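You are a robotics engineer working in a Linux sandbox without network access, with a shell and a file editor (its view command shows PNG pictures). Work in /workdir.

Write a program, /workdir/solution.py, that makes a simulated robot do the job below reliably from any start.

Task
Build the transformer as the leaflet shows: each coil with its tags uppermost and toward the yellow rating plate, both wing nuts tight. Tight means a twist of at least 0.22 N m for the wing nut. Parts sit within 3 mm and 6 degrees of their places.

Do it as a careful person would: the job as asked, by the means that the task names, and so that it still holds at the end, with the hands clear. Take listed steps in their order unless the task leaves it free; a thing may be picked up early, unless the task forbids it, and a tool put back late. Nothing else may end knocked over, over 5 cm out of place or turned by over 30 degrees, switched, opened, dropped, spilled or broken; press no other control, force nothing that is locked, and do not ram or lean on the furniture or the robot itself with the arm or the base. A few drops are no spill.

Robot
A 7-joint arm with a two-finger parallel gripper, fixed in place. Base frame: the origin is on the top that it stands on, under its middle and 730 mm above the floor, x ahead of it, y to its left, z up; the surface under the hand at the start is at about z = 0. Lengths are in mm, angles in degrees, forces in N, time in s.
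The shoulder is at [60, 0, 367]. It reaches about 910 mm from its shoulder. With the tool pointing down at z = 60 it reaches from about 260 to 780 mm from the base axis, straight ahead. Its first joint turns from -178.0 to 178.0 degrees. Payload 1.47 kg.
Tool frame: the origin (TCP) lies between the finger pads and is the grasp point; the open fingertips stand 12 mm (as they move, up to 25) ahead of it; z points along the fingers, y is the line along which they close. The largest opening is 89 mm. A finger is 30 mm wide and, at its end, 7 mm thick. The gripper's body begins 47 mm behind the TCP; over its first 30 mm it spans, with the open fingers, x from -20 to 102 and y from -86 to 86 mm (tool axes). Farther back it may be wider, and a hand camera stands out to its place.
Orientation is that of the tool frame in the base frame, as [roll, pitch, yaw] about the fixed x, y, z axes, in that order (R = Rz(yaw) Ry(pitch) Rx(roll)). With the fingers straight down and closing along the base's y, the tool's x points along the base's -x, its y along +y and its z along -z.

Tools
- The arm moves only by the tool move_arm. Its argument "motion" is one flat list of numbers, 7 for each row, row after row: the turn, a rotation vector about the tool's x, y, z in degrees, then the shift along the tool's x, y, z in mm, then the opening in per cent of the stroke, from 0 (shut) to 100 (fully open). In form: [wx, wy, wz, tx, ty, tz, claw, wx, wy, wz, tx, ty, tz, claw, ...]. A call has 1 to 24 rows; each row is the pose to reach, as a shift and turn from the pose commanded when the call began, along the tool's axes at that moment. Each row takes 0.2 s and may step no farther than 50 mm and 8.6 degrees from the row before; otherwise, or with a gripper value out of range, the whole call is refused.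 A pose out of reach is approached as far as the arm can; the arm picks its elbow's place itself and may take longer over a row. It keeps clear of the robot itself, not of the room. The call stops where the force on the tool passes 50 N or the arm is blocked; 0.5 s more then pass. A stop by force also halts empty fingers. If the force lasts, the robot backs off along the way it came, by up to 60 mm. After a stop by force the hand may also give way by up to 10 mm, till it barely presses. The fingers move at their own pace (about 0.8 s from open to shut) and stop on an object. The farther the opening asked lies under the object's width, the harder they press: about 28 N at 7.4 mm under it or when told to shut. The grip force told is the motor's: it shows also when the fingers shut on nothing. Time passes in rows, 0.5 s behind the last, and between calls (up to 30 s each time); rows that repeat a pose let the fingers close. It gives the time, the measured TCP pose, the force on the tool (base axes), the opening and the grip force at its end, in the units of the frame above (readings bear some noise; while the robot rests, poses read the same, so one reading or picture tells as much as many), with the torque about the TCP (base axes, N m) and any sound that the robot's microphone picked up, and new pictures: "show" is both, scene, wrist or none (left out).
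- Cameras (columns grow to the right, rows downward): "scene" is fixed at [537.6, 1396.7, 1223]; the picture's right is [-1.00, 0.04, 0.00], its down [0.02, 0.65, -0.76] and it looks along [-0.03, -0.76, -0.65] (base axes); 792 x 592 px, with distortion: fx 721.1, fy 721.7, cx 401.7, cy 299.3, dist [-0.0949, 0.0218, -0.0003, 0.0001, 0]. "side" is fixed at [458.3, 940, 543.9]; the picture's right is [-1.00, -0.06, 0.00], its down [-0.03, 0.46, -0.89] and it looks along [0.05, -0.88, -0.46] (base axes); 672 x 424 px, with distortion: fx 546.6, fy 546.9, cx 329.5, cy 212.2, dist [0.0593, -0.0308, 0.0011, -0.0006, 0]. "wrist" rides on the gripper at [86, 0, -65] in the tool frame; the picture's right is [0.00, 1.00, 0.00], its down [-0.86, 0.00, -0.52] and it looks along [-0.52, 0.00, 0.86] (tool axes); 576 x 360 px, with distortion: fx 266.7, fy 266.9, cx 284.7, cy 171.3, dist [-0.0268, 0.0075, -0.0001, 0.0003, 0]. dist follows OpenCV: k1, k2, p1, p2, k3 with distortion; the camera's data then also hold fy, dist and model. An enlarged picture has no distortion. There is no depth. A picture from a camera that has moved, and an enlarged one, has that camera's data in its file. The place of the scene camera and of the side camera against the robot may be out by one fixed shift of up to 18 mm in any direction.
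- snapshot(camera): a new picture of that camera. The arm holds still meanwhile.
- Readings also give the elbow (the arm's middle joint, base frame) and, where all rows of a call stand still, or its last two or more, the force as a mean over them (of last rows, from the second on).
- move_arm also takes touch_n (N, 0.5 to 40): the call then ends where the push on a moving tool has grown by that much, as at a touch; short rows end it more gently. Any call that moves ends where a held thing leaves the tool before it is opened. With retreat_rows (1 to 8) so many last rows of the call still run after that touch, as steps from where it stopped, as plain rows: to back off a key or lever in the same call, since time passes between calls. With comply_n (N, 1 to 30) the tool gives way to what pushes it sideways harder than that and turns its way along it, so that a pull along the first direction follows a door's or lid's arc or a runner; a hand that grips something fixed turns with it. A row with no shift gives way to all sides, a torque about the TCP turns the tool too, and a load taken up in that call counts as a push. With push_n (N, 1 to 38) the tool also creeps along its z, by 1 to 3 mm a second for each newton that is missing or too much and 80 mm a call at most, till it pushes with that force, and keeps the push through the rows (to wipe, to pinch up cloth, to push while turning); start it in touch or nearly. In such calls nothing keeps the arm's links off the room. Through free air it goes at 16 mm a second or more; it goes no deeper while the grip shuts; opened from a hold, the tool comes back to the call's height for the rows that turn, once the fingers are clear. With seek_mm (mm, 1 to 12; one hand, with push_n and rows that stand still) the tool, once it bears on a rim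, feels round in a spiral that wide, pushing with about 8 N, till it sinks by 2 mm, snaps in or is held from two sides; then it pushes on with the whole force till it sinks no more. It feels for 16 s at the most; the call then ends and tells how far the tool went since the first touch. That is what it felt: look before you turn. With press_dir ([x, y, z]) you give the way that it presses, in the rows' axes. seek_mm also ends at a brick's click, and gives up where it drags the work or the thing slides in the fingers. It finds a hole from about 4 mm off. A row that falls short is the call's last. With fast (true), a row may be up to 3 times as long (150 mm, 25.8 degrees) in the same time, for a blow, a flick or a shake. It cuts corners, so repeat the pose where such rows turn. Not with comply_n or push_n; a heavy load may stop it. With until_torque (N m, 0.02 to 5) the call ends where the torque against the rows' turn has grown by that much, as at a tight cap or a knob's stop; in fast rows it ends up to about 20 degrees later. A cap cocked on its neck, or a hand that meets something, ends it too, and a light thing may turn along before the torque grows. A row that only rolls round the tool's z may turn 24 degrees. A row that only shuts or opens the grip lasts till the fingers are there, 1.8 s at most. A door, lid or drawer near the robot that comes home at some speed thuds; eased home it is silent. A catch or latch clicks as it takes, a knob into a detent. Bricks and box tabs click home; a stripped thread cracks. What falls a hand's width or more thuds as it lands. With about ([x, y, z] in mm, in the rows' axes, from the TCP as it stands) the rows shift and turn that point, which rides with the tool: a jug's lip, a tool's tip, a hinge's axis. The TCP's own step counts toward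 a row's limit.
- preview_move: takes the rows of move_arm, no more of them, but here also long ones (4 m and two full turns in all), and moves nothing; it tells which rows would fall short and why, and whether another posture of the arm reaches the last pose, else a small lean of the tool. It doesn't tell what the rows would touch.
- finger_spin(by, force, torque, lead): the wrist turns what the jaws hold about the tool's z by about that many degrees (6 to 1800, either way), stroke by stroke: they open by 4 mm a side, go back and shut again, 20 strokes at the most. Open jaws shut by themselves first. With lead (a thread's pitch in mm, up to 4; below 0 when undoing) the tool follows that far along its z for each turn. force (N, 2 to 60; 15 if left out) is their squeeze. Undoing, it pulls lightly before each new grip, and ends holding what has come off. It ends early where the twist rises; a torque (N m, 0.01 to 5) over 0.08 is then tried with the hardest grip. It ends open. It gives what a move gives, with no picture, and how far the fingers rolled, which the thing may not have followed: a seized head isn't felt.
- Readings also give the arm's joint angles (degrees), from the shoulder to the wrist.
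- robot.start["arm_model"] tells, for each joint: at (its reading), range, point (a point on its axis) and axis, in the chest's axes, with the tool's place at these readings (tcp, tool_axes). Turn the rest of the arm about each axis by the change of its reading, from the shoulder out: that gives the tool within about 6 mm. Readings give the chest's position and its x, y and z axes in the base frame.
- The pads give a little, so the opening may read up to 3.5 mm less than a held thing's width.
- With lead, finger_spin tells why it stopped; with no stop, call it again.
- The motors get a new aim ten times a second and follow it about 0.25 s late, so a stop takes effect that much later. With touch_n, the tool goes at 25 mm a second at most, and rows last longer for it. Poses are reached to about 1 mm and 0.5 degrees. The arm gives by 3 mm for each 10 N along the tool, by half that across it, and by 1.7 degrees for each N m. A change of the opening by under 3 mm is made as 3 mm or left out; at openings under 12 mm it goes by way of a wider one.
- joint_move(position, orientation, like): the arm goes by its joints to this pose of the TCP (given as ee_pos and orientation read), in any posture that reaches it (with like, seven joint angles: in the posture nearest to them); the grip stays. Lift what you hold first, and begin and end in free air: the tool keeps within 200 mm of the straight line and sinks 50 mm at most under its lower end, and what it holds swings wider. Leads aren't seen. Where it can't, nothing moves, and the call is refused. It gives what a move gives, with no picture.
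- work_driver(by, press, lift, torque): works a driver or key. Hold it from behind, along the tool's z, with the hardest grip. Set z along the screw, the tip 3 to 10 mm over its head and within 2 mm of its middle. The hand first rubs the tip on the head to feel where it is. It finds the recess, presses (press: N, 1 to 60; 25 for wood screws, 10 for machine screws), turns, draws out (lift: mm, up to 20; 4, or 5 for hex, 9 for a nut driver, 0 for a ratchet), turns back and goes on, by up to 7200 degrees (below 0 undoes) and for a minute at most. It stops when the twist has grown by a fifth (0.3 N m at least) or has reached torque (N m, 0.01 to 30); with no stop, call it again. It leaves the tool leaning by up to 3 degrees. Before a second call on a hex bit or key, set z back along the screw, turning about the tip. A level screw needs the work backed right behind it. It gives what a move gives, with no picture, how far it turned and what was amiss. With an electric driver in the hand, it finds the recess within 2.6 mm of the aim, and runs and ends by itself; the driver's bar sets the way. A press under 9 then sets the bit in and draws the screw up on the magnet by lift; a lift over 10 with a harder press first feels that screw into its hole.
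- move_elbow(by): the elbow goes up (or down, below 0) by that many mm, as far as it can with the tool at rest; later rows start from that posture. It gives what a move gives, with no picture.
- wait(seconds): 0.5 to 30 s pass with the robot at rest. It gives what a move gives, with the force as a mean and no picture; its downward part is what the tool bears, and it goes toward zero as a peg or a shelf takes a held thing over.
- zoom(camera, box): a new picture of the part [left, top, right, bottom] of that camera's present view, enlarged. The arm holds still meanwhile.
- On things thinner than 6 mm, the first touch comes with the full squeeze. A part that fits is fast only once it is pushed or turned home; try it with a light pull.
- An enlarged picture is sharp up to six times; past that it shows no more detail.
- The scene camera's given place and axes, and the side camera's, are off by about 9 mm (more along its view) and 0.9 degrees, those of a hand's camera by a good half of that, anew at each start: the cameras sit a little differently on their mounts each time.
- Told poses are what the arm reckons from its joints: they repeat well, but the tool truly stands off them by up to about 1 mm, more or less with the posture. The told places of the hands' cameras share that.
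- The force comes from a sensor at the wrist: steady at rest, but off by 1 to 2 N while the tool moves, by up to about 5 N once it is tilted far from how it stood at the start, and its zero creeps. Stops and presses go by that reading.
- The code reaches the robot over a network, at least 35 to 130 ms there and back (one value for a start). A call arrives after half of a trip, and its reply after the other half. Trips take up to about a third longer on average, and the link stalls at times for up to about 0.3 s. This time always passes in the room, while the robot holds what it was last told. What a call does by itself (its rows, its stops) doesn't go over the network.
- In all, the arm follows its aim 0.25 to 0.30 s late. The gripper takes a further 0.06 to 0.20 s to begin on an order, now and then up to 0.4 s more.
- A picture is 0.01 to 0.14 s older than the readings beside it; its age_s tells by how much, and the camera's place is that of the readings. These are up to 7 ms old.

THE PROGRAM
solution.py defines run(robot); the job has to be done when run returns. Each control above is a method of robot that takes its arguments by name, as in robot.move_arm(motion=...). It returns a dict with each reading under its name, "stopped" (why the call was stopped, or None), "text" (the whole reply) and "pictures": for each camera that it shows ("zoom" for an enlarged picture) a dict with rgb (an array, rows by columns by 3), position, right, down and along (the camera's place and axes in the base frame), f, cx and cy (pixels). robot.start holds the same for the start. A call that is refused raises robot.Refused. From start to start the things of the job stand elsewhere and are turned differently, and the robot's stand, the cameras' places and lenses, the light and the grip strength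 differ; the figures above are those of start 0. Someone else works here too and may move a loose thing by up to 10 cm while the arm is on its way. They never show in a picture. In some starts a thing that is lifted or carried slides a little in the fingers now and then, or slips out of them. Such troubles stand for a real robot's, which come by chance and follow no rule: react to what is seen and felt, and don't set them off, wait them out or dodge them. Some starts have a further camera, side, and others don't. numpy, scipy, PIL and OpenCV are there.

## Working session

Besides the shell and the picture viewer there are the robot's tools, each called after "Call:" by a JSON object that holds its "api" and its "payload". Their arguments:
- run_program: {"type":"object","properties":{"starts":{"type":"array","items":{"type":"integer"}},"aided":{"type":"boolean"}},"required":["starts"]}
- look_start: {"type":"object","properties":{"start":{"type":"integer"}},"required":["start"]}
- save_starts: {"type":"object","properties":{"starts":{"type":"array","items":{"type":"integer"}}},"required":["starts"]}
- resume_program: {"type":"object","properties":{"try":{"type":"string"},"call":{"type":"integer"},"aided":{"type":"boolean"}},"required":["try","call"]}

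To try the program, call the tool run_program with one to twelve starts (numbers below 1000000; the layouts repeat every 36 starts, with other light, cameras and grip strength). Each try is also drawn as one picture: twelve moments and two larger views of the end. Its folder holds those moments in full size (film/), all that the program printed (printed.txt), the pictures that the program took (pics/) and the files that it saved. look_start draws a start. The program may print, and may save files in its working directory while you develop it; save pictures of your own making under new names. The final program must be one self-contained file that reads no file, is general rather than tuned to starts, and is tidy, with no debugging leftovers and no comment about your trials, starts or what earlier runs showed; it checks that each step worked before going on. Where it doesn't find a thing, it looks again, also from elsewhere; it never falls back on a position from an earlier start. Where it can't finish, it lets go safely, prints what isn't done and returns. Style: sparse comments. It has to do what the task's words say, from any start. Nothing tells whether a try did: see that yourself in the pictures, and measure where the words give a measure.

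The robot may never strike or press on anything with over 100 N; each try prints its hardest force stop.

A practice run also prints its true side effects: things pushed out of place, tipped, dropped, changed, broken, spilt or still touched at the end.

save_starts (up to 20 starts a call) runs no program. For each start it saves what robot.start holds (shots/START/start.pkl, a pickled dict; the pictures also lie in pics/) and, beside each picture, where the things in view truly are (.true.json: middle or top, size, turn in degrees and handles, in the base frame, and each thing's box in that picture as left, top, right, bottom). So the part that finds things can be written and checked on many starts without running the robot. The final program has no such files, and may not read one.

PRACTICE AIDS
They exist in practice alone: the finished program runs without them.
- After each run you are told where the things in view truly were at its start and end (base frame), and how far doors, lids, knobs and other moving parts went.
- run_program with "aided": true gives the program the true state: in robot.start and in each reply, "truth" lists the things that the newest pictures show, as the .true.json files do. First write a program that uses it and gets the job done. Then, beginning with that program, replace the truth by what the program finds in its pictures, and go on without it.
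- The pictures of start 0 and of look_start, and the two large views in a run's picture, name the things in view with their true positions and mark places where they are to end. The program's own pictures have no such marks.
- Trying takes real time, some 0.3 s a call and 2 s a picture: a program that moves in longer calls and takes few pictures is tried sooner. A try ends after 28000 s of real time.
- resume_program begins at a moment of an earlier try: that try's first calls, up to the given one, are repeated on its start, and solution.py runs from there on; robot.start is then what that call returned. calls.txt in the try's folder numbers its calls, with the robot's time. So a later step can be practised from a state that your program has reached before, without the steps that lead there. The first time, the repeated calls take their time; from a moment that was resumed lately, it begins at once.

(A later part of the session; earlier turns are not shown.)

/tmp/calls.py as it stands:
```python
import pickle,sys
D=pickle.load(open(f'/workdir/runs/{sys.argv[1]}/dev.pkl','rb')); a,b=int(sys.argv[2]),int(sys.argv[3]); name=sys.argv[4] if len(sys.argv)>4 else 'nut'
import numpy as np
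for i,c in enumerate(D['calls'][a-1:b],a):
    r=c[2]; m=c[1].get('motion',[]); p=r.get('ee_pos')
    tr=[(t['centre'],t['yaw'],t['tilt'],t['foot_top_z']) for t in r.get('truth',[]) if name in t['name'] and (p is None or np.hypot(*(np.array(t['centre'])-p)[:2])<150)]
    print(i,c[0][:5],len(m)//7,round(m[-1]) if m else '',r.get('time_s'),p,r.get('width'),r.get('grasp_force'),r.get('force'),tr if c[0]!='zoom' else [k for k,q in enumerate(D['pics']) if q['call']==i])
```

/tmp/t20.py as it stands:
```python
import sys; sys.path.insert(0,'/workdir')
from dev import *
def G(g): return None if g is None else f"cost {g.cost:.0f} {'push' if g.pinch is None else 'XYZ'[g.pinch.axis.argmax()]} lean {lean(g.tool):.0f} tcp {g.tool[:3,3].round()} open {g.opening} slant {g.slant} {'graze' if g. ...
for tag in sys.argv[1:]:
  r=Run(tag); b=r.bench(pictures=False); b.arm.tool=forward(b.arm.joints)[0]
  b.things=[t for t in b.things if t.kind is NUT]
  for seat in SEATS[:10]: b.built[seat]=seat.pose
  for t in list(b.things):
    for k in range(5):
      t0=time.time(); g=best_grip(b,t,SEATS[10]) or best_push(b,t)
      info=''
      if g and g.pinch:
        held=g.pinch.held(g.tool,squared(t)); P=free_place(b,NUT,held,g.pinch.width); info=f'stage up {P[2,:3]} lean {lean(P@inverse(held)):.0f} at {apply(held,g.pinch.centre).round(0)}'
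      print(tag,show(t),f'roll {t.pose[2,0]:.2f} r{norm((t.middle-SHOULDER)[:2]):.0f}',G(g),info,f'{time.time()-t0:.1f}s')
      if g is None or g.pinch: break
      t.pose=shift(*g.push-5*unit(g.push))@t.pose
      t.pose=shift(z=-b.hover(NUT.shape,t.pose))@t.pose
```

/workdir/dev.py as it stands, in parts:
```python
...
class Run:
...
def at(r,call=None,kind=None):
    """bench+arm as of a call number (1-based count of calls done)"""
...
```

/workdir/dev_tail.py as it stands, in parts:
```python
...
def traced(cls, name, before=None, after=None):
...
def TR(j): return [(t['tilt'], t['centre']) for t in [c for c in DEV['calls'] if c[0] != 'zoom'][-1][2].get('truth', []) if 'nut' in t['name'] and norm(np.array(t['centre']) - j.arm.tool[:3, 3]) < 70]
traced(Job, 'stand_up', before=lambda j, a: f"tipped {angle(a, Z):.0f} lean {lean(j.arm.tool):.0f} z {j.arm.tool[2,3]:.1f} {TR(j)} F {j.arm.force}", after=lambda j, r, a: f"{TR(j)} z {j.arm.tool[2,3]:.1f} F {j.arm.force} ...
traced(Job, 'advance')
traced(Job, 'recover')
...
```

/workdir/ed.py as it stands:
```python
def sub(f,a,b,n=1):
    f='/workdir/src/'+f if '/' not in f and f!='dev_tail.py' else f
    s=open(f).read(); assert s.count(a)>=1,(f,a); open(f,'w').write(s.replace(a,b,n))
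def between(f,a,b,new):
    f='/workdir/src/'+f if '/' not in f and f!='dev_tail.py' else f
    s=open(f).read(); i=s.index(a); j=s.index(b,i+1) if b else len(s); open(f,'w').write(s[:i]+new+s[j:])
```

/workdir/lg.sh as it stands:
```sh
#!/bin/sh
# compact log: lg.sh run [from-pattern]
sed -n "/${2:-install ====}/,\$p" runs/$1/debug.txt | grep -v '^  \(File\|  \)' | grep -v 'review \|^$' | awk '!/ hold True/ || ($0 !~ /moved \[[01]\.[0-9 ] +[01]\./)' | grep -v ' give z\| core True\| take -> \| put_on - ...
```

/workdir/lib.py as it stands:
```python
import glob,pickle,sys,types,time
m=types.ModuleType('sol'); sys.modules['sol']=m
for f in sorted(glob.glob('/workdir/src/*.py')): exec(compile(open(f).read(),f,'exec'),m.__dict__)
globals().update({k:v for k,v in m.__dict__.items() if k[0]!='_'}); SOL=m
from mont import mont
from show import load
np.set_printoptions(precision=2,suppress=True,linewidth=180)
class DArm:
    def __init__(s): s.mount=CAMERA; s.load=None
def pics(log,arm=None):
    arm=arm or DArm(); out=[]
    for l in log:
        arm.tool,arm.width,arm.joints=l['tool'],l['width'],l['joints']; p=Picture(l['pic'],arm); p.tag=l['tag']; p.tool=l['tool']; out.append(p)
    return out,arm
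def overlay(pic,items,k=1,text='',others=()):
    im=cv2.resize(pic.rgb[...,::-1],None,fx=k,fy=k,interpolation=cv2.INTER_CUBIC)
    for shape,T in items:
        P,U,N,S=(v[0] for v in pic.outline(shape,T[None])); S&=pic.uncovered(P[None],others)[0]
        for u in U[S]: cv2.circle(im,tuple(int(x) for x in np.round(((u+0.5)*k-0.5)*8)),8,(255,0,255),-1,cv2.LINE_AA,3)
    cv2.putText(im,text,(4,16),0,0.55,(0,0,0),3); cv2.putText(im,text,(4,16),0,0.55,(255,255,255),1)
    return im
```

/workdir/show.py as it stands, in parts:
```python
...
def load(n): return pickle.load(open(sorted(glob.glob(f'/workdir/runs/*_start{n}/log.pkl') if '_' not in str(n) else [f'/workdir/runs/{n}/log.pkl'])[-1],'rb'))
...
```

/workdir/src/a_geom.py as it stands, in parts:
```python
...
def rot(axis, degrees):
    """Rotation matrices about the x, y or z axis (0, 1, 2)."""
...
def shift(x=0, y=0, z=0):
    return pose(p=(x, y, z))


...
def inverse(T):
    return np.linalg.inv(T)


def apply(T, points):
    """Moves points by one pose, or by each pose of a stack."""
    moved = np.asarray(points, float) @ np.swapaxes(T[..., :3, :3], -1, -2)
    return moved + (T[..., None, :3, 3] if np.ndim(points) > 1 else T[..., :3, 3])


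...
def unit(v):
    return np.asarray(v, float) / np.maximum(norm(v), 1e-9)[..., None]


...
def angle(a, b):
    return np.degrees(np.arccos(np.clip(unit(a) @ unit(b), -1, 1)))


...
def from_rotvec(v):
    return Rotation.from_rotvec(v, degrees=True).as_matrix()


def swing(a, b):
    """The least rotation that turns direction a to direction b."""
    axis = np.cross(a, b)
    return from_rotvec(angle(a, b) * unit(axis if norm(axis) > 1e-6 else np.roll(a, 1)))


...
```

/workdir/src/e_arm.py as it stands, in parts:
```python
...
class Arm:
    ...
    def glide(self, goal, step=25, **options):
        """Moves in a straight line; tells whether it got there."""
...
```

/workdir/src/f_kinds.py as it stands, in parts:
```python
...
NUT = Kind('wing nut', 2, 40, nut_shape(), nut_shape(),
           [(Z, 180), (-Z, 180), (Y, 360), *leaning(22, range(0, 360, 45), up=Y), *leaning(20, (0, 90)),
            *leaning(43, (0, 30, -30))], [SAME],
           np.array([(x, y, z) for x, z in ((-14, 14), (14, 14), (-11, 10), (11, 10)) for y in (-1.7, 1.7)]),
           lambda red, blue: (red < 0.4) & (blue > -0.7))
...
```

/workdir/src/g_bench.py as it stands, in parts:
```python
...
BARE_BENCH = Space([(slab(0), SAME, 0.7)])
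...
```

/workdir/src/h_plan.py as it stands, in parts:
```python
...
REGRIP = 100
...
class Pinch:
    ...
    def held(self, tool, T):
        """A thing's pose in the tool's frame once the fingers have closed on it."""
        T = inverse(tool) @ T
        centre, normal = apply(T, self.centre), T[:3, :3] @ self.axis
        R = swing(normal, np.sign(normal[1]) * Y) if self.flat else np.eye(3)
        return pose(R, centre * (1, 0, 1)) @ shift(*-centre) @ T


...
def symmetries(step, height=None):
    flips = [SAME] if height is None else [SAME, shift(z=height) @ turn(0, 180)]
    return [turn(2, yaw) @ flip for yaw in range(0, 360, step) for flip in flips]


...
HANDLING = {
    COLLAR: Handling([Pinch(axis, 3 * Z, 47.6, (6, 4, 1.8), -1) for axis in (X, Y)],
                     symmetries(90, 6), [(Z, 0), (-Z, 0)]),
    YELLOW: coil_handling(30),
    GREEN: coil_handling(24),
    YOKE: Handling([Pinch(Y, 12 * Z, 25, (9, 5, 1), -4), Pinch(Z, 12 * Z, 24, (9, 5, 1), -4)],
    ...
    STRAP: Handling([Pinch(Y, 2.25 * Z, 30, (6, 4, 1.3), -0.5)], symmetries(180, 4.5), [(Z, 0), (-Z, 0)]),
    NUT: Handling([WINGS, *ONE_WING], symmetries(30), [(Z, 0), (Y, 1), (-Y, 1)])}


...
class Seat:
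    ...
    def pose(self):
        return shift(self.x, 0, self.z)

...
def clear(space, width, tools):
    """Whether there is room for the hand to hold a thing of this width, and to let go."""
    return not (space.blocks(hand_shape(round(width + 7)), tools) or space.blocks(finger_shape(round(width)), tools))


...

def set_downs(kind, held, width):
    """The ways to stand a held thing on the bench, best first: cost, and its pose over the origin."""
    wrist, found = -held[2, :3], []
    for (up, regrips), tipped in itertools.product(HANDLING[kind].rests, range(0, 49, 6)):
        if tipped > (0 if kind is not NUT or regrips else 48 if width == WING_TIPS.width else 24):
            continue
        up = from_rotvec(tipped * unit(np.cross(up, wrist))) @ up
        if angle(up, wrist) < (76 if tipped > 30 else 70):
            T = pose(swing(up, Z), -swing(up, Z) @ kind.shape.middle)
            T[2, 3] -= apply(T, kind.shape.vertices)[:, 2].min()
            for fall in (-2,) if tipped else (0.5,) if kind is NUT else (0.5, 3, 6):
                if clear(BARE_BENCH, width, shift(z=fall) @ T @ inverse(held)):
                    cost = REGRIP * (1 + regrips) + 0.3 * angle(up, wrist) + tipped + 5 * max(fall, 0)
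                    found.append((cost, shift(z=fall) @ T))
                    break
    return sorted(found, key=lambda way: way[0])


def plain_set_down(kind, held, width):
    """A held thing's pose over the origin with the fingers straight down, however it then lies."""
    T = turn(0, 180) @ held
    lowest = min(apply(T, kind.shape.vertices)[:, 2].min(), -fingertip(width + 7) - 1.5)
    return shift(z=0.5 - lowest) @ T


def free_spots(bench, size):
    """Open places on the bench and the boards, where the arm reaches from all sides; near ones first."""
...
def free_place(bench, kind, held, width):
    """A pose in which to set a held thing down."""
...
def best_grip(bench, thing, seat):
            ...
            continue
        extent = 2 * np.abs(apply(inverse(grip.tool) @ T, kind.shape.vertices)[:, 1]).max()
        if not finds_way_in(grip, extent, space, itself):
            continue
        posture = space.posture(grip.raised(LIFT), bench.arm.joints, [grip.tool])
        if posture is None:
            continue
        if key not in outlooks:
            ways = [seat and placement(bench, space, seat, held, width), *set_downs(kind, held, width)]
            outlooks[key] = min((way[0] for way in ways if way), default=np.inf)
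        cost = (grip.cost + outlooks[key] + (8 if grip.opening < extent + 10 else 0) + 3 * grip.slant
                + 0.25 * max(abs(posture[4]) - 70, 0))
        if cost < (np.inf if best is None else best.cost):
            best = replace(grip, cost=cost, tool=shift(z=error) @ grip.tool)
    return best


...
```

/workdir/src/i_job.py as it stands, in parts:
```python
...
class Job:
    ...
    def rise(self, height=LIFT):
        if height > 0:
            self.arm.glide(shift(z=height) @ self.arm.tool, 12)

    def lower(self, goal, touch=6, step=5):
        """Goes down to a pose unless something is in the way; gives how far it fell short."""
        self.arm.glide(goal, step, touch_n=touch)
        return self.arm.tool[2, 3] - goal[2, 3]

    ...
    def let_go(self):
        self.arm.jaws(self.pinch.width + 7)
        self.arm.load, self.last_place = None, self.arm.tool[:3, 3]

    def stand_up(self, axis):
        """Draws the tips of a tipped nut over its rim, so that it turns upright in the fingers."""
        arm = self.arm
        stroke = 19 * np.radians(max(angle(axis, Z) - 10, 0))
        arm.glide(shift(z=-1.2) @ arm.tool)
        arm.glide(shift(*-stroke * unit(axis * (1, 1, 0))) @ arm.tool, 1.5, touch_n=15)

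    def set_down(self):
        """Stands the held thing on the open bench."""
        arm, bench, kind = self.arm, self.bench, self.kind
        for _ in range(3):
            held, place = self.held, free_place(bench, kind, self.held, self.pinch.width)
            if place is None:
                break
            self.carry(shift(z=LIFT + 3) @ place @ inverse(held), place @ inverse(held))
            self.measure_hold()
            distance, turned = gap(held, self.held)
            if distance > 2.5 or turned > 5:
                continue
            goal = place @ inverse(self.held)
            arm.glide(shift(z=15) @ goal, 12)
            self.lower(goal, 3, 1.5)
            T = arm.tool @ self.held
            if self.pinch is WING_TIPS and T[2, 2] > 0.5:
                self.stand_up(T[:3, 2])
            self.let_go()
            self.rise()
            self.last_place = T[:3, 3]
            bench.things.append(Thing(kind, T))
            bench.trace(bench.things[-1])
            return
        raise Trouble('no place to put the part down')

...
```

```bash
cd /workdir; for s in 17 1 21 18; do echo == $s; ./lg.sh 022_start$s "install ====" 230 | grep "stand_up\|choose\|TROUBLE\|READY" | sed 's/choose -> wing nut/C/; s/ m[0-9]* s0.* cost/ cost/; s/tcp.*slant//' | cut -c1-170; done
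```

```text
== 17
[67 104s] C [164.4 525.5   7.3] tilt 91 yaw -96 cost 154 X lean 0  0 graze 
[82 141s] set_down TROUBLE the part slipped out
[89 150s] C [157.4 389.4  10.6] tilt 1 yaw 29 cost 4 Y lean 0  0  
[95 162s] approach TROUBLE the part is not where it was
[99 166s] C [140.1 481.6  11.4] tilt 8 yaw 24 cost 6 Y lean 8  0  
[110 182s] NUT READY held [-0.7  0.  35.3] rot [ 0.  -1.1  0. ] w 4.0
[118 194s] C [ 296.7 -143.3    6.6] tilt 118 yaw 16 cost 178 X lean 0  0 graze 
[140 234s] stand_up tipped 42 lean 72 z 33.3 [(45, [375.0, -263.0, 13.0])] F [-0.3  0.8 -0.4]
[142 238s] stand_up -> [(44, [371.0, -271.0, 13.0])] z 33.2 F [0.6 2.7 3.1] F0 [-1.2, 1.2, 2.4]
[145 241s] C [ 378.1 -260.3    7.4] tilt 89 yaw 132 cost 153 X lean 0  0 graze 
[166 274s] C [ 367.5 -260.7    6.2] tilt 89 yaw 61 cost 147 X lean 0  0 graze 
[185 301s] C [ 368.7 -259.9    7.3] tilt 89 yaw 62 cost 148 X lean 0  0 graze 
[204 328s] C [ 368.1 -261.1    7.3] tilt 89 yaw 61 cost 147 X lean 0  0 graze 
[223 354s] C [ 368.2 -260.1    7.3] tilt 89 yaw 60 cost 148 X lean 0  0 graze 
[239 380s] set_down TROUBLE the part slipped out
[244 385s] C [ 311.5 -254.7    7.4] tilt 89 yaw -147 cost 153 X lean 0  0 graze 
[264 426s] C [ 330.1 -297.2    7.2] tilt 89 yaw 32 cost 147 X lean 0  0 graze 
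[283 453s] C [ 330.  -298.1    7.2] tilt 89 yaw 32 cost 147 X lean 0  0 graze 
[297 474s] set_down TROUBLE the part slipped out
[301 479s] C [ 407.4 -224.8    7.1] tilt 95 yaw -55 cost 159 X lean 0  0 graze 
[321 512s] C [ 368.  -260.9    7.2] tilt 89 yaw 62 cost 148 X lean 0  0 graze 
[339 544s] stand_up tipped 24 lean 65 z 26.6 [(25, [374.0, -264.0, 13.0])] F [ 1.  -0.5 -0.6]
[341 546s] stand_up -> [(14, [376.0, -263.0, 12.0])] z 26.1 F [ 0.8 -2.4  2. ] F0 [0.6, 0.1, 2.0]
[344 549s] C [ 378.4 -260.    10.5] tilt 0 yaw 119 cost 6 Y lean 0  0  
[356 568s] NUT READY held [ 0.   0.  34.9] rot [-0.  -0.2 -0. ] w 4.0
[358 572s] set_down TROUBLE the part slipped out
[362 575s] C [ 380.1 -261.2   10.5] tilt 0 yaw 124 cost 4 Y lean 0  0  
[372 590s] NUT READY held [ 0.4  0.  34.9] rot [ 0.   0.1 -0. ] w 4.0
== 1
[68 109s] C [408.  558.3   7.5] tilt 91 yaw 92 cost 167 X lean 0  0 graze 
[89 148s] C [ 86.2 484.6   7.5] tilt 90 yaw 151 cost 152 X lean 0  0 graze 
[110 180s] C [ 93.6 451.8   7.5] tilt 90 yaw -178 cost 148 X lean 0  0 graze 
[129 210s] set_down TROUBLE the part slipped out
[136 220s] C [ 88.4 480.2   7.5] tilt 89 yaw -131 cost 151 X lean 0  0 graze 
[153 259s] set_down TROUBLE the part slipped out
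[158 265s] C [ 58.  459.2   7.5] tilt 98 yaw 110 cost 160 X lean 0  0 graze 
[179 297s] C [ 53.3 453.4   7.3] tilt 90 yaw -179 cost 149 X lean 0  0 graze 
[198 325s] C [ 52.8 452.8   7.4] tilt 91 yaw 180 cost 149 X lean 0  0 graze 
[218 352s] C [ 52.8 453.3   7.3] tilt 90 yaw -177 cost 149 X lean 0  0 graze 
[237 380s] C [ 53.3 452.6   7.3] tilt 90 yaw -177 cost 149 X lean 0  0 graze 
[256 407s] C [ 53.4 452.2   7.3] tilt 90 yaw -178 cost 149 X lean 0  0 graze 
[275 435s] C [ 52.7 452.7   7.3] tilt 90 yaw 180 cost 149 X lean 0  0 graze 
[294 461s] C [ 53.4 452.4   7.3] tilt 90 yaw -179 cost 148 X lean 0  0 graze 
[313 488s] C [ 54.1 452.9   7.3] tilt 90 yaw -177 cost 149 X lean 0  0 graze 
[332 515s] C [ 53.3 453.7   7.3] tilt 90 yaw -179 cost 149 X lean 0  0 graze 
[351 541s] C [ 53.4 452.2   7.3] tilt 90 yaw -177 cost 149 X lean 0  0 graze 
[369 572s] stand_up tipped 24 lean 65 z 27.1 [(25, [53.0, 460.0, 13.0])] F [-0.1  0.2 -0.1]
[371 574s] stand_up -> [(18, [54.0, 459.0, 12.0])] z 27.1 F [-1.6 -0.5  3. ] F0 [0.2, -0.7, 2.4]
[374 577s] C [ 60.1 459.1  10.6] tilt 1 yaw 60 cost 5 Y lean 0  0  
[388 596s] NUT READY held [ 0.   0.  35.1] rot [-0.  -1.4 -0. ] w 3.9
[390 602s] set_down TROUBLE the part slipped out
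[394 606s] C [ 88.  519.    6.3] tilt 117 yaw 140 cost 171 X lean 0  0 graze 
[422 648s] stand_up tipped 36 lean 70 z 31.3 [(39, [94.0, 462.0, 14.0])] F [-0.3  0.1 -0.7]
[424 650s] stand_up -> [(39, [86.0, 459.0, 13.0])] z 30.3 F [-0.2  0.1 -0.2] F0 [0.2, 0.1, -0.3]
[429 653s] C [ 76.9 453.1  11. ] tilt 4 yaw 125 cost 4 Y lean 0  0  
[442 673s] NUT READY held [-0.3  0.  35.7] rot [-0.  -1.4  0. ] w 3.9
[450 686s] C [390.1 -47.8   8.1] tilt 88 yaw -137 cost -22 push lean 20  0  [ 34.5 -28.9   0. ]
[463 706s] C [406.8 -61.9   7.3] tilt 90 yaw -129 cost 289 X lean 22  0 graze 
[478 734s] set_down TROUBLE the part slipped out
[484 740s] C [ 418.9 -222.4    6.5] tilt 116 yaw -124 cost 176 X lean 0  0 graze 
[504 784s] stand_up tipped 42 lean 68 z 36.3 [(45, [383.0, -255.0, 13.0])] F [ 0.1  0.5 -0.3]
[506 787s] stand_up -> [(45, [378.0, -263.0, 13.0])] z 36.2 F [1.6 2.  2.3] F0 [-0.4, 0.8, 2.3]
[509 790s] C [ 386.  -258.4    7.2] tilt 91 yaw 135 cost 152 X lean 0  0 graze 
[532 823s] C [ 377.9 -252.1    7.2] tilt 90 yaw 61 cost 148 X lean 0  0 graze 
[550 851s] stand_up tipped 24 lean 65 z 27.3 [(26, [382.0, -254.0, 13.0])] F [ 0.   0.1 -0.8]
[552 853s] stand_up -> [(3, [366.0, -268.0, 11.0])] z 26.9 F [0.5 2.2 3.2] F0 [-0.6, 0.4, 2.1]
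[557 856s] C [ 365.1 -270.5   10.6] tilt 1 yaw 46 cost 5 Y lean 0  0  
[568 873s] NUT READY held [ 0.   0.  35.7] rot [-0.  -0.3  0. ] w 3.9
== 21
[101 144s] C [536.9 323.2   6.3] tilt 116 yaw -124 cost 175 X lean 0  0 graze 
[124 190s] stand_up tipped 48 lean 66 z 33.8 [(49, [458.0, 308.0, 13.0])] F [0.  0.1 1.8]
[126 193s] stand_up -> [(52, [448.0, 312.0, 12.0])] z 33.4 F [ 1.9 -1.2  3.6] F0 [0.0, -0.5, 4.2]
[129 197s] C [460.9 306.8   6.2] tilt 116 yaw 68 cost 172 X lean 0  0 graze 
[151 232s] stand_up tipped 42 lean 69 z 29.8 [(46, [458.0, 309.0, 13.0])] F [-0.1  0.1  0.5]
[153 235s] stand_up -> [(46, [450.0, 312.0, 13.0])] z 29.7 F [ 2.  -1.3  3.4] F0 [-0.7, -0.2, 2.9]
[156 239s] C [464.2 306.5   6.2] tilt 116 yaw 67 cost 172 X lean 0  0 graze 
[178 275s] stand_up tipped 42 lean 72 z 29.4 [(44, [431.0, 337.0, 13.0])] F [0.2 0.4 2.4]
[180 278s] stand_up -> [(44, [425.0, 339.0, 13.0])] z 28.9 F [ 2.5 -2.1  4.6] F0 [0.7, 0.8, 4.3]
[183 281s] C [438.8 332.2   6.3] tilt 118 yaw 61 cost 176 X lean 0  0 graze 
[202 315s] stand_up tipped 42 lean 69 z 29.4 [(46, [429.0, 337.0, 13.0])] F [-0.1  0.2  0.6]
[204 318s] stand_up -> [(46, [421.0, 341.0, 13.0])] z 29.1 F [ 0.3 -1.1  3.6] F0 [-0.8, -0.4, 2.9]
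[207 321s] C [431.3 334.1   7.2] tilt 90 yaw 66 cost 153 X lean 0  0 graze 
[225 353s] stand_up tipped 23 lean 67 z 26.0 [(22, [429.0, 336.0, 12.0])] F [-0.6 -0.4  2.7]
[227 354s] stand_up -> [(89, [412.0, 350.0, 7.0])] z 24.7 F [0.3 0.3 0.3] F0 [-0.6, -0.2, -0.4]
[232 357s] C [410.5 348.7   7.4] tilt 89 yaw -8 cost 146 X lean 0  0 graze 
[253 392s] C [422.9 332.8   7.3] tilt 90 yaw 120 cost 148 X lean 0  0 graze 
[272 420s] C [422.5 332.3   7.3] tilt 90 yaw 120 cost 147 X lean 0  0 graze 
[291 447s] C [423.2 332.5   7.3] tilt 90 yaw 121 cost 148 X lean 0  0 graze 
[310 474s] C [422.4 332.8   7.3] tilt 90 yaw 120 cost 148 X lean 0  0 graze 
[329 500s] C [422.5 332.2   7.3] tilt 90 yaw 117 cost 147 X lean 0  0 graze 
[348 527s] C [422.8 332.8   7.3] tilt 90 yaw 120 cost 148 X lean 0  0 graze 
[366 557s] stand_up tipped 24 lean 68 z 25.8 [(22, [430.0, 336.0, 12.0])] F [-0.6 -0.3  1.7]
[368 560s] stand_up -> [(13, [428.0, 337.0, 12.0])] z 25.4 F [ 0.  -1.   2.4] F0 [-0.7, -0.5, 3.3]
[371 562s] C [426.2 340.4  10.4] tilt 1 yaw 61 cost 5 Y lean 0  0  
[382 578s] NUT READY held [-0.3  0.  35.3] rot [-0.  -0.2  0. ] w 3.9
[390 592s] C [ 198.7 -321.7    8.7] tilt 84 yaw 119 cost -19 push lean 0  0  [-75.   0.   0.]
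[404 614s] C [ 169.2 -321.1    4.8] tilt 90 yaw 134 cost -23 push lean 0  0  [-22.5 -39.    0. ]
[417 633s] C [ 155.8 -345.     7.5] tilt 89 yaw 163 cost 151 X lean 0  0 graze 
[437 666s] stand_up tipped 24 lean 66 z 25.8 [(24, [147.0, -397.0, 13.0])] F [ 0.4 -0.1  0.2]
[439 668s] stand_up -> [(15, [145.0, -399.0, 12.0])] z 25.3 F [1.2 1.5 2.2] F0 [0.1, 0.5, 2.7]
[442 671s] C [ 140.2 -400.9   10.4] tilt 0 yaw 90 cost 5 Y lean 0  0  
[454 688s] NUT READY held [ 0.2 -0.  35.5] rot [ 0.  -0.7  0. ] w 3.9
== 18
[66 99s] C [ -60.4 -311.1    7.7] tilt 89 yaw -143 cost 149 X lean 0  0 graze 
[84 143s] stand_up tipped 24 lean 66 z 30.7 [(24, [-83.0, -390.0, 13.0])] F [ 0.   0.  -0.5]
[86 146s] stand_up -> [(24, [-85.0, -390.0, 13.0])] z 30.4 F [ 2.  -0.6  2.8] F0 [-0.5, 0.5, 2.6]
[89 148s] C [ -93.1 -390.2   10.5] tilt 1 yaw 91 cost 5 Y lean 0  0  
[102 172s] NUT READY held [-0.3  0.  34.7] rot [ 0.  -1.3 -0. ] w 4.1
[110 185s] C [ 732.6 -311.7    9.9] tilt 74 yaw -92 cost 260 X lean 11  0 graze 
[134 226s] stand_up tipped 18 lean 46 z 32.0 [(18, [522.0, -120.0, 12.0])] F [-0.1 -0.4  0.1]
[136 228s] stand_up -> [(15, [521.0, -120.0, 12.0])] z 31.3 F [ 1.4 -0.2  2.6] F0 [-0.3, -0.1, 1.8]
[139 231s] C [ 515.7 -120.5   10.4] tilt 0 yaw 90 cost 5 Y lean 0  0  
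[161 261s] C [ 520.5 -120.4   10.7] tilt 1 yaw 180 cost 2 Y lean 0  0  
[171 273s] NUT READY held [-0.1 -0.  35.2] rot [ 0.  -0.5  0. ] w 4.1
```

```bash
cd /workdir && python /tmp/calls.py 021_start17 96 128 | grep -v zoom | sed 's/(\[211.0[^)]*)//' | cut -c1-170; python /tmp/calls.py 021_start0 95 124 | grep -v zoom | sed 's/(\[393.0[^)]*)//'| cut -c1-170; ./lg.sh 022_start1 "^\[179" | head -12
```

```text
97 move_ 7 59 178.3 [300.8, -153.6, 22.3] 52.5 0.1 [0.5, 0.3, 0.6] [([297.0, -142.0, 7.0], 16.0, 117, [-5.0, 18.0])]
98 move_ 2 59 179.4 [300.5, -153.6, 23.5] 52.5 0.2 [0.4, 0.2, 0.3] [([297.0, -142.0, 7.0], 16.0, 117, [-5.0, 18.0])]
99 move_ 2 0 181.4 [301.0, -153.7, 24.5] 38.0 27.8 [0.8, 0.6, 2.7] [([297.0, -141.0, 7.0], 19.0, 114, [-5.0, 19.0])]
100 move_ 5 0 183.1 [300.3, -153.6, 78.7] 38.0 27.6 [0.5, 0.3, -0.4] [([296.0, -141.0, 61.0], 19.0, 114, [49.0, 73.0])]
102 joint 0  186.4 [394.4, 171.1, 283.9] 38.0 28.1 [0.6, 0.1, 0.0] [([381.0, 173.0, 266.0], 85.0, 114, [254.0, 278.0])]
103 joint 0  189.2 [86.2, 453.4, 80.6] 38.0 27.9 [0.1, 0.0, 0.0] [([79.0, 442.0, 63.0], 152.0, 114, [51.0, 75.0])]
105 move_ 4 0 190.8 [85.1, 452.7, 39.5] 38.0 27.6 [0.3, -0.3, -0.3] [([79.0, 441.0, 22.0], 153.0, 113, [10.0, 33.0])]
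106 move_ 10 0 193.6 [84.8, 453.6, 25.8] 38.0 28.0 [0.1, 0.1, 0.1] [([78.0, 442.0, 8.0], 153.0, 113, [-4.0, 19.0])]
107 move_ 2 51 195.7 [84.8, 453.5, 25.9] 44.8 0.0 [0.0, 0.1, 0.2] [([79.0, 443.0, 7.0], 152.0, 117, [-5.0, 18.0])]
108 move_ 5 51 197.3 [84.3, 453.2, 80.8] 44.8 0.1 [0.5, 0.3, 0.1] [([79.0, 443.0, 7.0], 152.0, 117, [-5.0, 18.0])]
110 joint 0  200.1 [85.3, 454.2, 79.5] 44.8 0.0 [0.3, 0.4, -0.1] [([79.0, 443.0, 7.0], 152.0, 117, [-5.0, 18.0])]
111 move_ 2 59 201.4 [86.0, 453.9, 80.1] 51.5 0.1 [0.1, 0.2, 0.3] [([79.0, 443.0, 7.0], 152.0, 117, [-5.0, 18.0])]
114 move_ 1 59 204.5 [85.1, 453.4, 80.2] 51.5 0.0 [0.0, 0.5, 0.2] [([79.0, 443.0, 7.0], 152.0, 117, [-5.0, 18.0])]
115 move_ 12 59 207.5 [85.4, 454.9, 25.2] 51.5 0.1 [0.3, -0.2, 0.1] [([79.0, 443.0, 7.0], 152.0, 117, [-5.0, 18.0])]
117 move_ 7 59 209.8 [85.2, 454.7, 22.7] 51.5 0.1 [0.4, 0.1, 0.7] [([79.0, 443.0, 7.0], 152.0, 117, [-5.0, 18.0])]
118 move_ 2 59 210.9 [84.8, 454.7, 23.9] 51.5 0.0 [0.2, -0.2, 0.3] [([79.0, 443.0, 7.0], 152.0, 117, [-5.0, 18.0])]
119 move_ 2 0 212.6 [85.0, 455.1, 24.4] 38.0 27.9 [0.3, -0.4, 2.8] [([78.0, 443.0, 7.0], 152.0, 115, [-5.0, 19.0])]
120 move_ 5 0 214.3 [85.1, 454.5, 78.6] 38.0 28.0 [0.1, 0.2, -0.2] [([78.0, 443.0, 61.0], 152.0, 115, [49.0, 73.0])]
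122 joint 0  216.2 [86.2, 453.6, 80.6] 38.0 28.1 [0.0, 0.5, 0.2] [([79.0, 442.0, 63.0], 150.0, 115, [51.0, 75.0])]
124 move_ 4 0 218.6 [84.9, 453.5, 39.7] 38.0 27.5 [0.0, 0.1, -0.2] [([78.0, 442.0, 22.0], 150.0, 115, [10.0, 34.0])]
125 move_ 10 0 221.3 [85.3, 452.8, 25.8] 38.0 27.8 [0.1, 0.3, 0.0] [([78.0, 442.0, 8.0], 150.0, 114, [-4.0, 20.0])]
126 move_ 2 51 222.8 [85.3, 452.7, 25.8] 44.8 0.0 [-0.1, 0.3, 0.2] [([75.0, 440.0, 7.0], 146.0, 90, [-5.0, 20.0])]
127 move_ 5 51 224.5 [86.1, 452.7, 80.1] 44.8 0.1 [0.0, 0.0, 0.1] [([75.0, 440.0, 7.0], 146.0, 90, [-5.0, 20.0])]
95 move_ 5 0 156.9 [786.8, 293.6, 82.3] 38.0 28.1 [0.2, 0.3, -0.6] [([787.0, 294.0, 61.0], 140.0, 90, [53.0, 69.0])]
97 joint 0  160.3 [524.3, 394.1, 235.3] 38.0 27.7 [0.0, 0.3, -0.5] [([524.0, 395.0, 214.0], 119.0, 91, [206.0, 222.0])]
98 joint 0  161.6 [478.6, 355.3, 84.5] 38.0 28.1 [-0.1, 0.4, -0.3] [([479.0, 356.0, 63.0], 119.0, 91, [55.0, 72.0]), ]
100 move_ 4 0 163.8 [478.9, 355.5, 45.2] 38.0 27.5 [-0.3, 0.3, -0.3] [([478.0, 356.0, 24.0], 119.0, 92, [16.0, 32.0]), ]
101 move_ 10 0 166.5 [478.8, 356.7, 31.1] 38.0 27.5 [-0.3, 0.3, -0.4] [([478.0, 357.0, 10.0], 119.0, 92, [1.0, 18.0]), ]
102 move_ 2 51 167.7 [478.8, 356.7, 31.1] 45.6 0.0 [-0.3, 0.5, -0.3] [([482.0, 359.0, 7.0], 118.0, 117, [-5.0, 18.0]), ]
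103 move_ 5 51 169.3 [478.9, 356.4, 85.4] 45.6 0.0 [-0.1, 0.1, -0.4] [([482.0, 359.0, 7.0], 118.0, 117, [-5.0, 18.0]), ]
105 joint 0  172.2 [478.4, 356.3, 155.2] 45.6 0.0 [-0.1, 0.0, -0.3] [([482.0, 359.0, 7.0], 118.0, 117, [-5.0, 18.0]), ]
106 joint 0  173.5 [495.5, 366.9, 79.6] 45.6 0.0 [-0.2, 0.2, -0.2] [([482.0, 359.0, 7.0], 118.0, 117, [-5.0, 18.0]), ]
107 move_ 2 59 175.2 [495.9, 366.7, 79.7] 52.4 0.1 [-0.1, 0.2, 0.0] [([482.0, 359.0, 7.0], 118.0, 117, [-5.0, 18.0]), ]
110 move_ 1 59 177.9 [492.0, 364.2, 79.4] 52.4 0.0 [0.2, 0.4, 0.1] [([482.0, 359.0, 7.0], 118.0, 117, [-5.0, 18.0]), ]
111 move_ 11 59 180.8 [491.0, 364.2, 24.7] 52.4 0.1 [0.2, 0.2, 0.1] [([482.0, 359.0, 7.0], 118.0, 117, [-5.0, 18.0]), ]
113 move_ 7 59 182.9 [490.9, 364.3, 22.9] 52.4 0.2 [-0.3, 0.0, 0.7] [([482.0, 359.0, 7.0], 118.0, 117, [-5.0, 18.0]), ]
114 move_ 2 59 183.9 [491.0, 364.3, 23.9] 52.4 0.1 [0.0, 0.4, 0.1] [([482.0, 359.0, 7.0], 118.0, 117, [-5.0, 18.0]), ]
115 move_ 2 0 185.9 [491.6, 363.9, 24.6] 38.0 28.1 [1.8, 0.0, 2.5] [([481.0, 359.0, 7.0], 118.0, 114, [-5.0, 19.0]), ]
116 move_ 5 0 187.6 [490.6, 364.3, 79.0] 38.0 27.6 [0.1, 0.3, -0.3] [([481.0, 359.0, 61.0], 118.0, 114, [49.0, 73.0]), ]
118 joint 0  190.2 [459.3, 388.8, 81.2] 38.0 27.7 [-0.3, 0.2, -0.2] [([450.0, 383.0, 63.0], 123.0, 111, [51.0, 74.0]), ]
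120 move_ 4 0 193.1 [456.3, 391.2, 41.2] 38.0 27.9 [-0.2, 0.4, -0.1] [([448.0, 385.0, 22.0], 125.0, 109, [11.0, 34.0]), ]
121 move_ 11 0 195.9 [458.2, 389.8, 25.8] 38.0 27.2 [-0.1, 0.4, 0.0] [([450.0, 384.0, 7.0], 124.0, 109, [-5.0, 19.0]), ]
122 move_ 2 51 197.3 [458.2, 389.9, 25.9] 44.8 0.0 [-0.2, 0.4, 0.0] [([451.0, 385.0, 7.0], 125.0, 117, [-5.0, 18.0]), ]
123 move_ 5 51 199.0 [457.9, 389.5, 81.2] 44.8 0.0 [-0.1, 0.3, -0.2] [([451.0, 385.0, 7.0], 125.0, 117, [-5.0, 18.0]), ]
[179 297s] add wing nut [ 53.3 453.4   7.3] tilt 90 yaw -179 m73 s0.73 p[72]
[179 297s] set_down -> [ 53.3 443.    9.3]
[179 297s] choose -> wing nut [ 53.3 453.4   7.3] tilt 90 yaw -179 m73 s0.73 p[72] cost 149 X lean 0 tcp [ 53.2 460.9  25. ] open 52 slant 0 graze 
[182 302s] add wing nut [ 53.2 453.6   7.3] tilt 90 yaw -179 m73 s0.73 p[72, 73]
[187 310s]   stop: move_arm stopped in row 5: the force on the tool changed by as much as was aske  [ 0.2 -0.3  0.1]
[187 310s] lower -> short 3.4 z 22.9 F [ 0.2 -0.3  0.1]
[191 314s] needs regrip held [-17.5   0.1  16.2] rot [-15.8  -0.5   0.1] w 37.5
[198 325s] add wing nut [ 52.8 452.8   7.4] tilt 91 yaw 180 m75 s0.74 p[78]
[198 325s] set_down -> [ 53.  442.8   9.3]
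[198 325s] choose -> wing nut [ 52.8 452.8   7.4] tilt 91 yaw 180 m75 s0.74 p[78] cost 149 X lean 0 tcp [ 52.8 460.3  25.2] open 51 slant 0 graze 
[201 329s] add wing nut [ 52.9 452.9   7.4] tilt 90 yaw -180 m74 s0.74 p[78, 79]
[207 338s]   stop: move_arm stopped in row 4: the force on the tool changed by as much as was aske  [ 0.1 -0.1  0.1]
```

```bash
cd /workdir && cat > /tmp/t23.py <<'EOF'
import sys; sys.path.insert(0,'/workdir')
from dev import *
r=Run('022_start1'); b,a=at(r,192,NUT); held=a.load.pose; print(held)
print([(round(c),T[2,:3]) for c,T in set_downs(NUT,held,38)])
print(free_spots(b,45)); P=free_place(b,NUT,held,38); print(P)
EOF
python /tmp/t23.py; grep -n "hold" runs/022_start1/debug.txt | sed -n 8,24p | cut -c1-150
```

```text
[[  0.     0.01   1.   -17.47]
 [ -0.96  -0.27   0.     0.09]
 [  0.27  -0.96   0.01  16.21]
 [  0.     0.     0.     1.  ]]
[]
[array([ 52.99, 460.36,   0.  ]), array([ 14.08, 379.83,   0.  ]), array([ 94.07, 380.92,   0.  ]), array([ 51.9 , 540.36,   0.  ]), array([175.15, 302.01,   0.  ]), array([ 15.17, 299.83,   0.  ])]
[[ -0.96  -0.27   0.    53.07]
 [  0.     0.01   1.   442.89]
 [ -0.27   0.96  -0.01   9.05]
 [  0.     0.     0.     1.  ]]
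136:[174 289s] hold True held [-16.8   0.3  16.2] rot [-14.5  -0.1   0.4] w 37.5 moved [0.4 0.8] s0.66 p71
148:[191 314s] hold True held [-17.5   0.1  16.2] rot [-15.8  -0.5   0.1] w 37.5 moved [0.4 0.6] s0.66 p76
151:[193 317s] hold True held [-17.4   0.1  16.2] rot [-15.7  -0.4   0.1] w 37.5 moved [0.1 0.1] s0.66 p77
163:[211 342s] hold True held [-17.8   0.7  16.2] rot [-15.5  -0.7  -2.5] w 37.5 moved [1.5 2.6] s0.66 p82
166:[213 344s] hold True held [-18.1   0.6  16.5] rot [-14.9  -0.2  -1.7] w 37.5 moved [0.4 1.1] s0.67 p83
178:[230 370s] hold True held [-18.2   0.8  16.5] rot [-15.3   0.   -2. ] w 37.5 moved [0.9 2. ] s0.67 p88
181:[232 372s] hold True held [-18.1   0.9  16.4] rot [-15.3  -0.2  -2.1] w 37.5 moved [0.2 0.3] s0.66 p89
193:[249 397s] hold True held [-18.6   0.7  16.4] rot [-15.4  -0.2  -1.8] w 37.5 moved [1.1 2.3] s0.67 p94
196:[251 399s] hold True held [-18.8   0.7  16.5] rot [-15.1  -0.4  -1.4] w 37.5 moved [0.3 0.6] s0.67 p95
208:[268 424s] hold True held [-17.5  -0.1  16. ] rot [-15.7  -1.7   0.8] w 37.5 moved [0.3 1.6] s0.65 p100
211:[270 427s] hold True held [-17.7  -0.1  16.1] rot [-15.5  -2.    1. ] w 37.5 moved [0.3 0.4] s0.67 p101
223:[287 451s] hold True held [-17.8   0.1  16.2] rot [-17.1  -1.9  -0.9] w 37.2 moved [0.5 2.7] s0.65 p106
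226:[289 453s] hold True held [-17.9   0.1  16.3] rot [-16.8  -1.8  -0.3] w 37.2 moved [0.2 0.7] s0.68 p107
238:[306 478s] hold True held [-18.6   0.9  16.6] rot [-16.2  -0.   -2. ] w 37.2 moved [1.2 2.4] s0.68 p112
241:[308 480s] hold True held [-18.8   0.9  16.7] rot [-16.3  -0.2  -2.1] w 37.2 moved [0.2 0.2] s0.68 p113
253:[325 504s] hold True held [-17.4   0.2  16.3] rot [-15.5  -0.6  -0.2] w 37.5 moved [0.4 0.7] s0.66 p118
256:[327 507s] hold True held [-17.5   0.1  16.4] rot [-15.4  -1.1   0.1] w 37.5 moved [0.1 0.6] s0.66 p119
```

```bash
cd /workdir && cat > /tmp/e5.py <<'EOF'
import sys; sys.path.insert(0,'/workdir')
from ed import *
between('h_plan.py','def set_downs','def plain_set_down','''def set_downs(kind, held, width, spare=0):
    """The ways to stand a held thing on the bench, best first: cost, and its pose over the origin."""
    wrist, found = -held[2, :3], []
    for up, regrips in HANDLING[kind].rests:
        for tipped in range(0, 31, 6) if kind is NUT and not regrips else (0,):
            side = from_rotvec(tipped * unit(np.cross(up, wrist))) @ up
            T = pose(swing(side, Z), -swing(side, Z) @ kind.shape.middle)
            T[2, 3] -= apply(T, kind.shape.vertices)[:, 2].min()
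            for fall in ((0.5, 2, 3.5) if kind is NUT else (0.5, 3, 6)) if angle(side, wrist) < 70 else ():
                if clear(BARE_BENCH, width, shift(z=fall - spare) @ T @ inverse(held)):
                    cost = REGRIP * (1 + regrips) + 0.3 * angle(side, wrist) + tipped + 7 * fall
                    found.append((cost, shift(z=fall) @ T))
                    break
    return sorted(found, key=lambda way: way[0])


''')
sub('h_plan.py','*set_downs(kind, held, width)]\n            outlooks','*set_downs(kind, held, width, 2)]\n            outlooks')
sub('h_plan.py','''symmetries(30), [(Z, 0), (Y, 1), (-Y, 1)])}''','''symmetries(30),
                  [(Z, 0), *((rot(2, roll) @ Y, 1) for roll in (0, 17, -17, 180, 163, -163))])}''')
between('i_job.py','    def stand_up','    def set_down','')
between('i_job.py','            arm.glide(shift(z=15) @ goal, 12)','            self.let_go()\n            self.rise()','''            if self.lower(shift(z=7) @ goal) < 3:
                self.lower(shift(z=-2) @ goal, 2.5, 0.7)
            T = arm.tool @ self.held
''')
sub('i_job.py','LIFT + 3','LIFT')
s=open('dev_tail.py').read()
i=s.index("traced(Job, 'stand_up'"); j=s.index("traced(Job, 'advance')")
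open('dev_tail.py','w').write(s[:i]+s[j:])
EOF
python /tmp/e5.py;  python /tmp/t20.py 020_start0 020_start1 020_start17 020_start7 018_start11 012_start31 022_start18 022_start21| cut -c1-220; python /tmp/t23.py; sed -n '/def set_down/,/def aim/p' src/i_job.py
```

```text
020_start0 wing nut [788.3 294.7   7.5] tilt 90 yaw 141 m79 s0.76 roll -0.00 r786 cost 360 X lean 22 tcp [784. 290.  29.] open 52 slant 0 graze  stage up [0. 1. 0.] lean 22 at [ 5.  0. 25.] 1.1s
020_start0 wing nut [ 192.5 -266.6   10.6] tilt 1 yaw 21 m78 s0.82 roll 0.00 r298 cost 2 Y lean 0 tcp [ 192. -267.   36.] open 29 slant 0   stage up [0. 0. 1.] lean 0 at [ 0.  0. 20.] 0.8s
020_start1 wing nut [407.5 558.6   7.5] tilt 92 yaw 92 m70 s0.71 roll 0.02 r658 cost 218 X lean 0 tcp [415. 559.  25.] open 52 slant 0 graze  stage up [0. 1. 0.] lean 0 at [ 0.  0. 18.] 1.1s
020_start1 wing nut [390.1 -47.7   8.2] tilt 87 yaw -137 m74 s0.76 roll 0.28 r334 cost -23 push lean 0 tcp [357. -48.  35.] open 0 slant 0  [45.  0.  0.]  0.1s
020_start1 wing nut [430.1 -47.7   7.8] tilt 87 yaw -137 m74 s0.76 roll 0.28 r373 cost 147 X lean 0 tcp [425. -42.  25.] open 51 slant 0 graze  stage up [0.09 0.3  0.95] lean 69 at [-0.  0. 17.] 2.4s
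020_start17 wing nut [163.8 525.3   7.4] tilt 91 yaw -96 m63 s0.74 roll -0.26 r535 cost 158 X lean 0 tcp [151. 527.  25.] open 52 slant 0 graze  stage up [-0.11  0.39  0.91] lean 67 at [-5.  0. 18.] 1.2s
020_start17 wing nut [ 296.2 -142.6    6.6] tilt 118 yaw 16 m83 s0.80 roll -0.02 r276 cost 221 X lean 0 tcp [ 300. -158.   25.] open 52 slant 0 graze  stage up [0. 1. 0.] lean 28 at [ 9.  0. 22.] 1.4s
020_start7 wing nut [647.8 278.9   6.4] tilt 117 yaw 109 m71 s0.74 roll 0.00 r651 cost 219 X lean 0 tcp [663. 284.  25.] open 52 slant 0 graze  stage up [0. 1. 0.] lean 27 at [ 9.  0. 22.] 0.9s
020_start7 wing nut [ 171.4 -369.6    9. ] tilt 81 yaw 76 m55 s0.63 roll 0.36 r386 cost 357 Z lean 22 tcp [ 169. -377.   30.] open 37 slant 0 graze  stage up [0. 1. 0.] lean 0 at [ 0. -0. 22.] 0.7s
018_start11 wing nut [583.6 355.2   7.6] tilt 89 yaw 101 m78 s0.75 roll 0.00 r633 cost 149 X lean 0 tcp [591. 357.  25.] open 52 slant 0 graze  stage up [0.   0.41 0.91] lean 66 at [ 0.  0. 18.] 1.8s
018_start11 wing nut [  93.1 -205.8   19.4] tilt 0 yaw 38 m86 s0.80 roll 0.00 r208 cost 26 Y lean 0 tcp [  93. -206.   44.] open 29 slant 0   stage up [0. 0. 1.] lean 0 at [-0.  0. 20.] 1.5s
012_start31 wing nut [453.5 303.   10.4] tilt 91 yaw 21 m65 s0.69 roll -0.07 r497 cost -23 push lean 0 tcp [467. 280.  35.] open 0 slant 0  [-22.  39.   0.]  0.1s
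012_start31 wing nut [433.5 337.6   7.5] tilt 91 yaw 21 m65 s0.69 roll -0.07 r503 cost 149 X lean 0 tcp [436. 331.  25.] open 52 slant 0 graze  stage up [-0.03  0.41  0.91] lean 67 at [ 0.  0. 18.] 2.8s
012_start31 wing nut [  94.2 -143.7   17.7] tilt 2 yaw 46 m83 s0.79 roll -0.03 r148 cost 164 Y lean 30 tcp [  74. -165.   38.] open 29 slant 0   stage up [0. 0. 1.] lean 30 at [-5. -0. 21.] 1.3s
022_start18 wing nut [ 732.6 -311.7    9.9] tilt 74 yaw -92 m57 s0.65 roll 0.02 r741 cost 259 X lean 11 tcp [ 721. -311.   36.] open 52 slant 0 graze  stage up [0. 0. 1.] lean 63 at [ 0.  0. 25.] 0.9s
022_start18 wing nut [ -60.4 -311.1    7.7] tilt 89 yaw -143 m67 s0.71 roll -0.01 r334 cost 153 X lean 0 tcp [ -68. -301.   25.] open 52 slant 0 graze  stage up [-0.    0.41  0.91] lean 66 at [-5.  0. 18.] 2.7s
022_start21 wing nut [536.9 323.2   6.3] tilt 116 yaw -124 m71 s0.73 roll -0.01 r576 cost 219 X lean 0 tcp [524. 332.  25.] open 52 slant 0 graze  stage up [0. 1. 0.] lean 26 at [ 9.  0. 22.] 1.6s
022_start21 wing nut [ 198.7 -321.7    8.7] tilt 84 yaw 119 m53 s0.64 roll 0.39 r350 cost -22 push lean 0 tcp [ 219. -305.   35.] open 0 slant 0  [-34. -29.   0.]  0.1s
022_start21 wing nut [ 168.  -347.5    8.6] tilt 84 yaw 119 m53 s0.64 roll 0.39 r364 cost 152 X lean 0 tcp [ 179. -342.   25.] open 50 slant 0 graze  stage up [0.12 0.28 0.95] lean 66 at [-5.  0. 16.] 2.2s
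[[  0.     0.01   1.   -17.47]
 [ -0.96  -0.27   0.     0.09]
 [  0.27  -0.96   0.01  16.21]
 [  0.     0.     0.     1.  ]]
[(147, array([-0.11,  0.39,  0.91])), (152, array([-0.14,  0.48,  0.87])), (214, array([-0.29,  0.96,  0.  ]))]
[array([ 52.99, 460.36,   0.  ]), array([ 14.08, 379.83,   0.  ]), array([ 94.07, 380.92,   0.  ]), array([ 51.9 , 540.36,   0.  ]), array([175.15, 302.01,   0.  ]), array([ 15.17, 299.83,   0.  ])]
[[ -0.48   0.79  -0.39  57.13]
 [ -0.87  -0.48   0.1  459.32]
 [ -0.11   0.39   0.91   3.46]
 [  0.     0.     0.     1.  ]]
    def set_down(self):
        """Stands the held thing on the open bench."""
        arm, bench, kind = self.arm, self.bench, self.kind
        for _ in range(3):
            held, place = self.held, free_place(bench, kind, self.held, self.pinch.width)
            if place is None:
                break
            self.carry(shift(z=LIFT) @ place @ inverse(held), place @ inverse(held))
            self.measure_hold()
            distance, turned = gap(held, self.held)
            if distance > 2.5 or turned > 5:
                continue
            goal = place @ inverse(self.held)
            if self.lower(shift(z=7) @ goal) < 3:
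                self.lower(shift(z=-2) @ goal, 2.5, 0.7)
            T = arm.tool @ self.held
            self.let_go()
            self.rise()
            self.last_place = T[:3, 3]
            bench.things.append(Thing(kind, T))
            bench.trace(bench.things[-1])
            return
        raise Trouble('no place to put the part down')

    def aim(self, seat, part, height):
```

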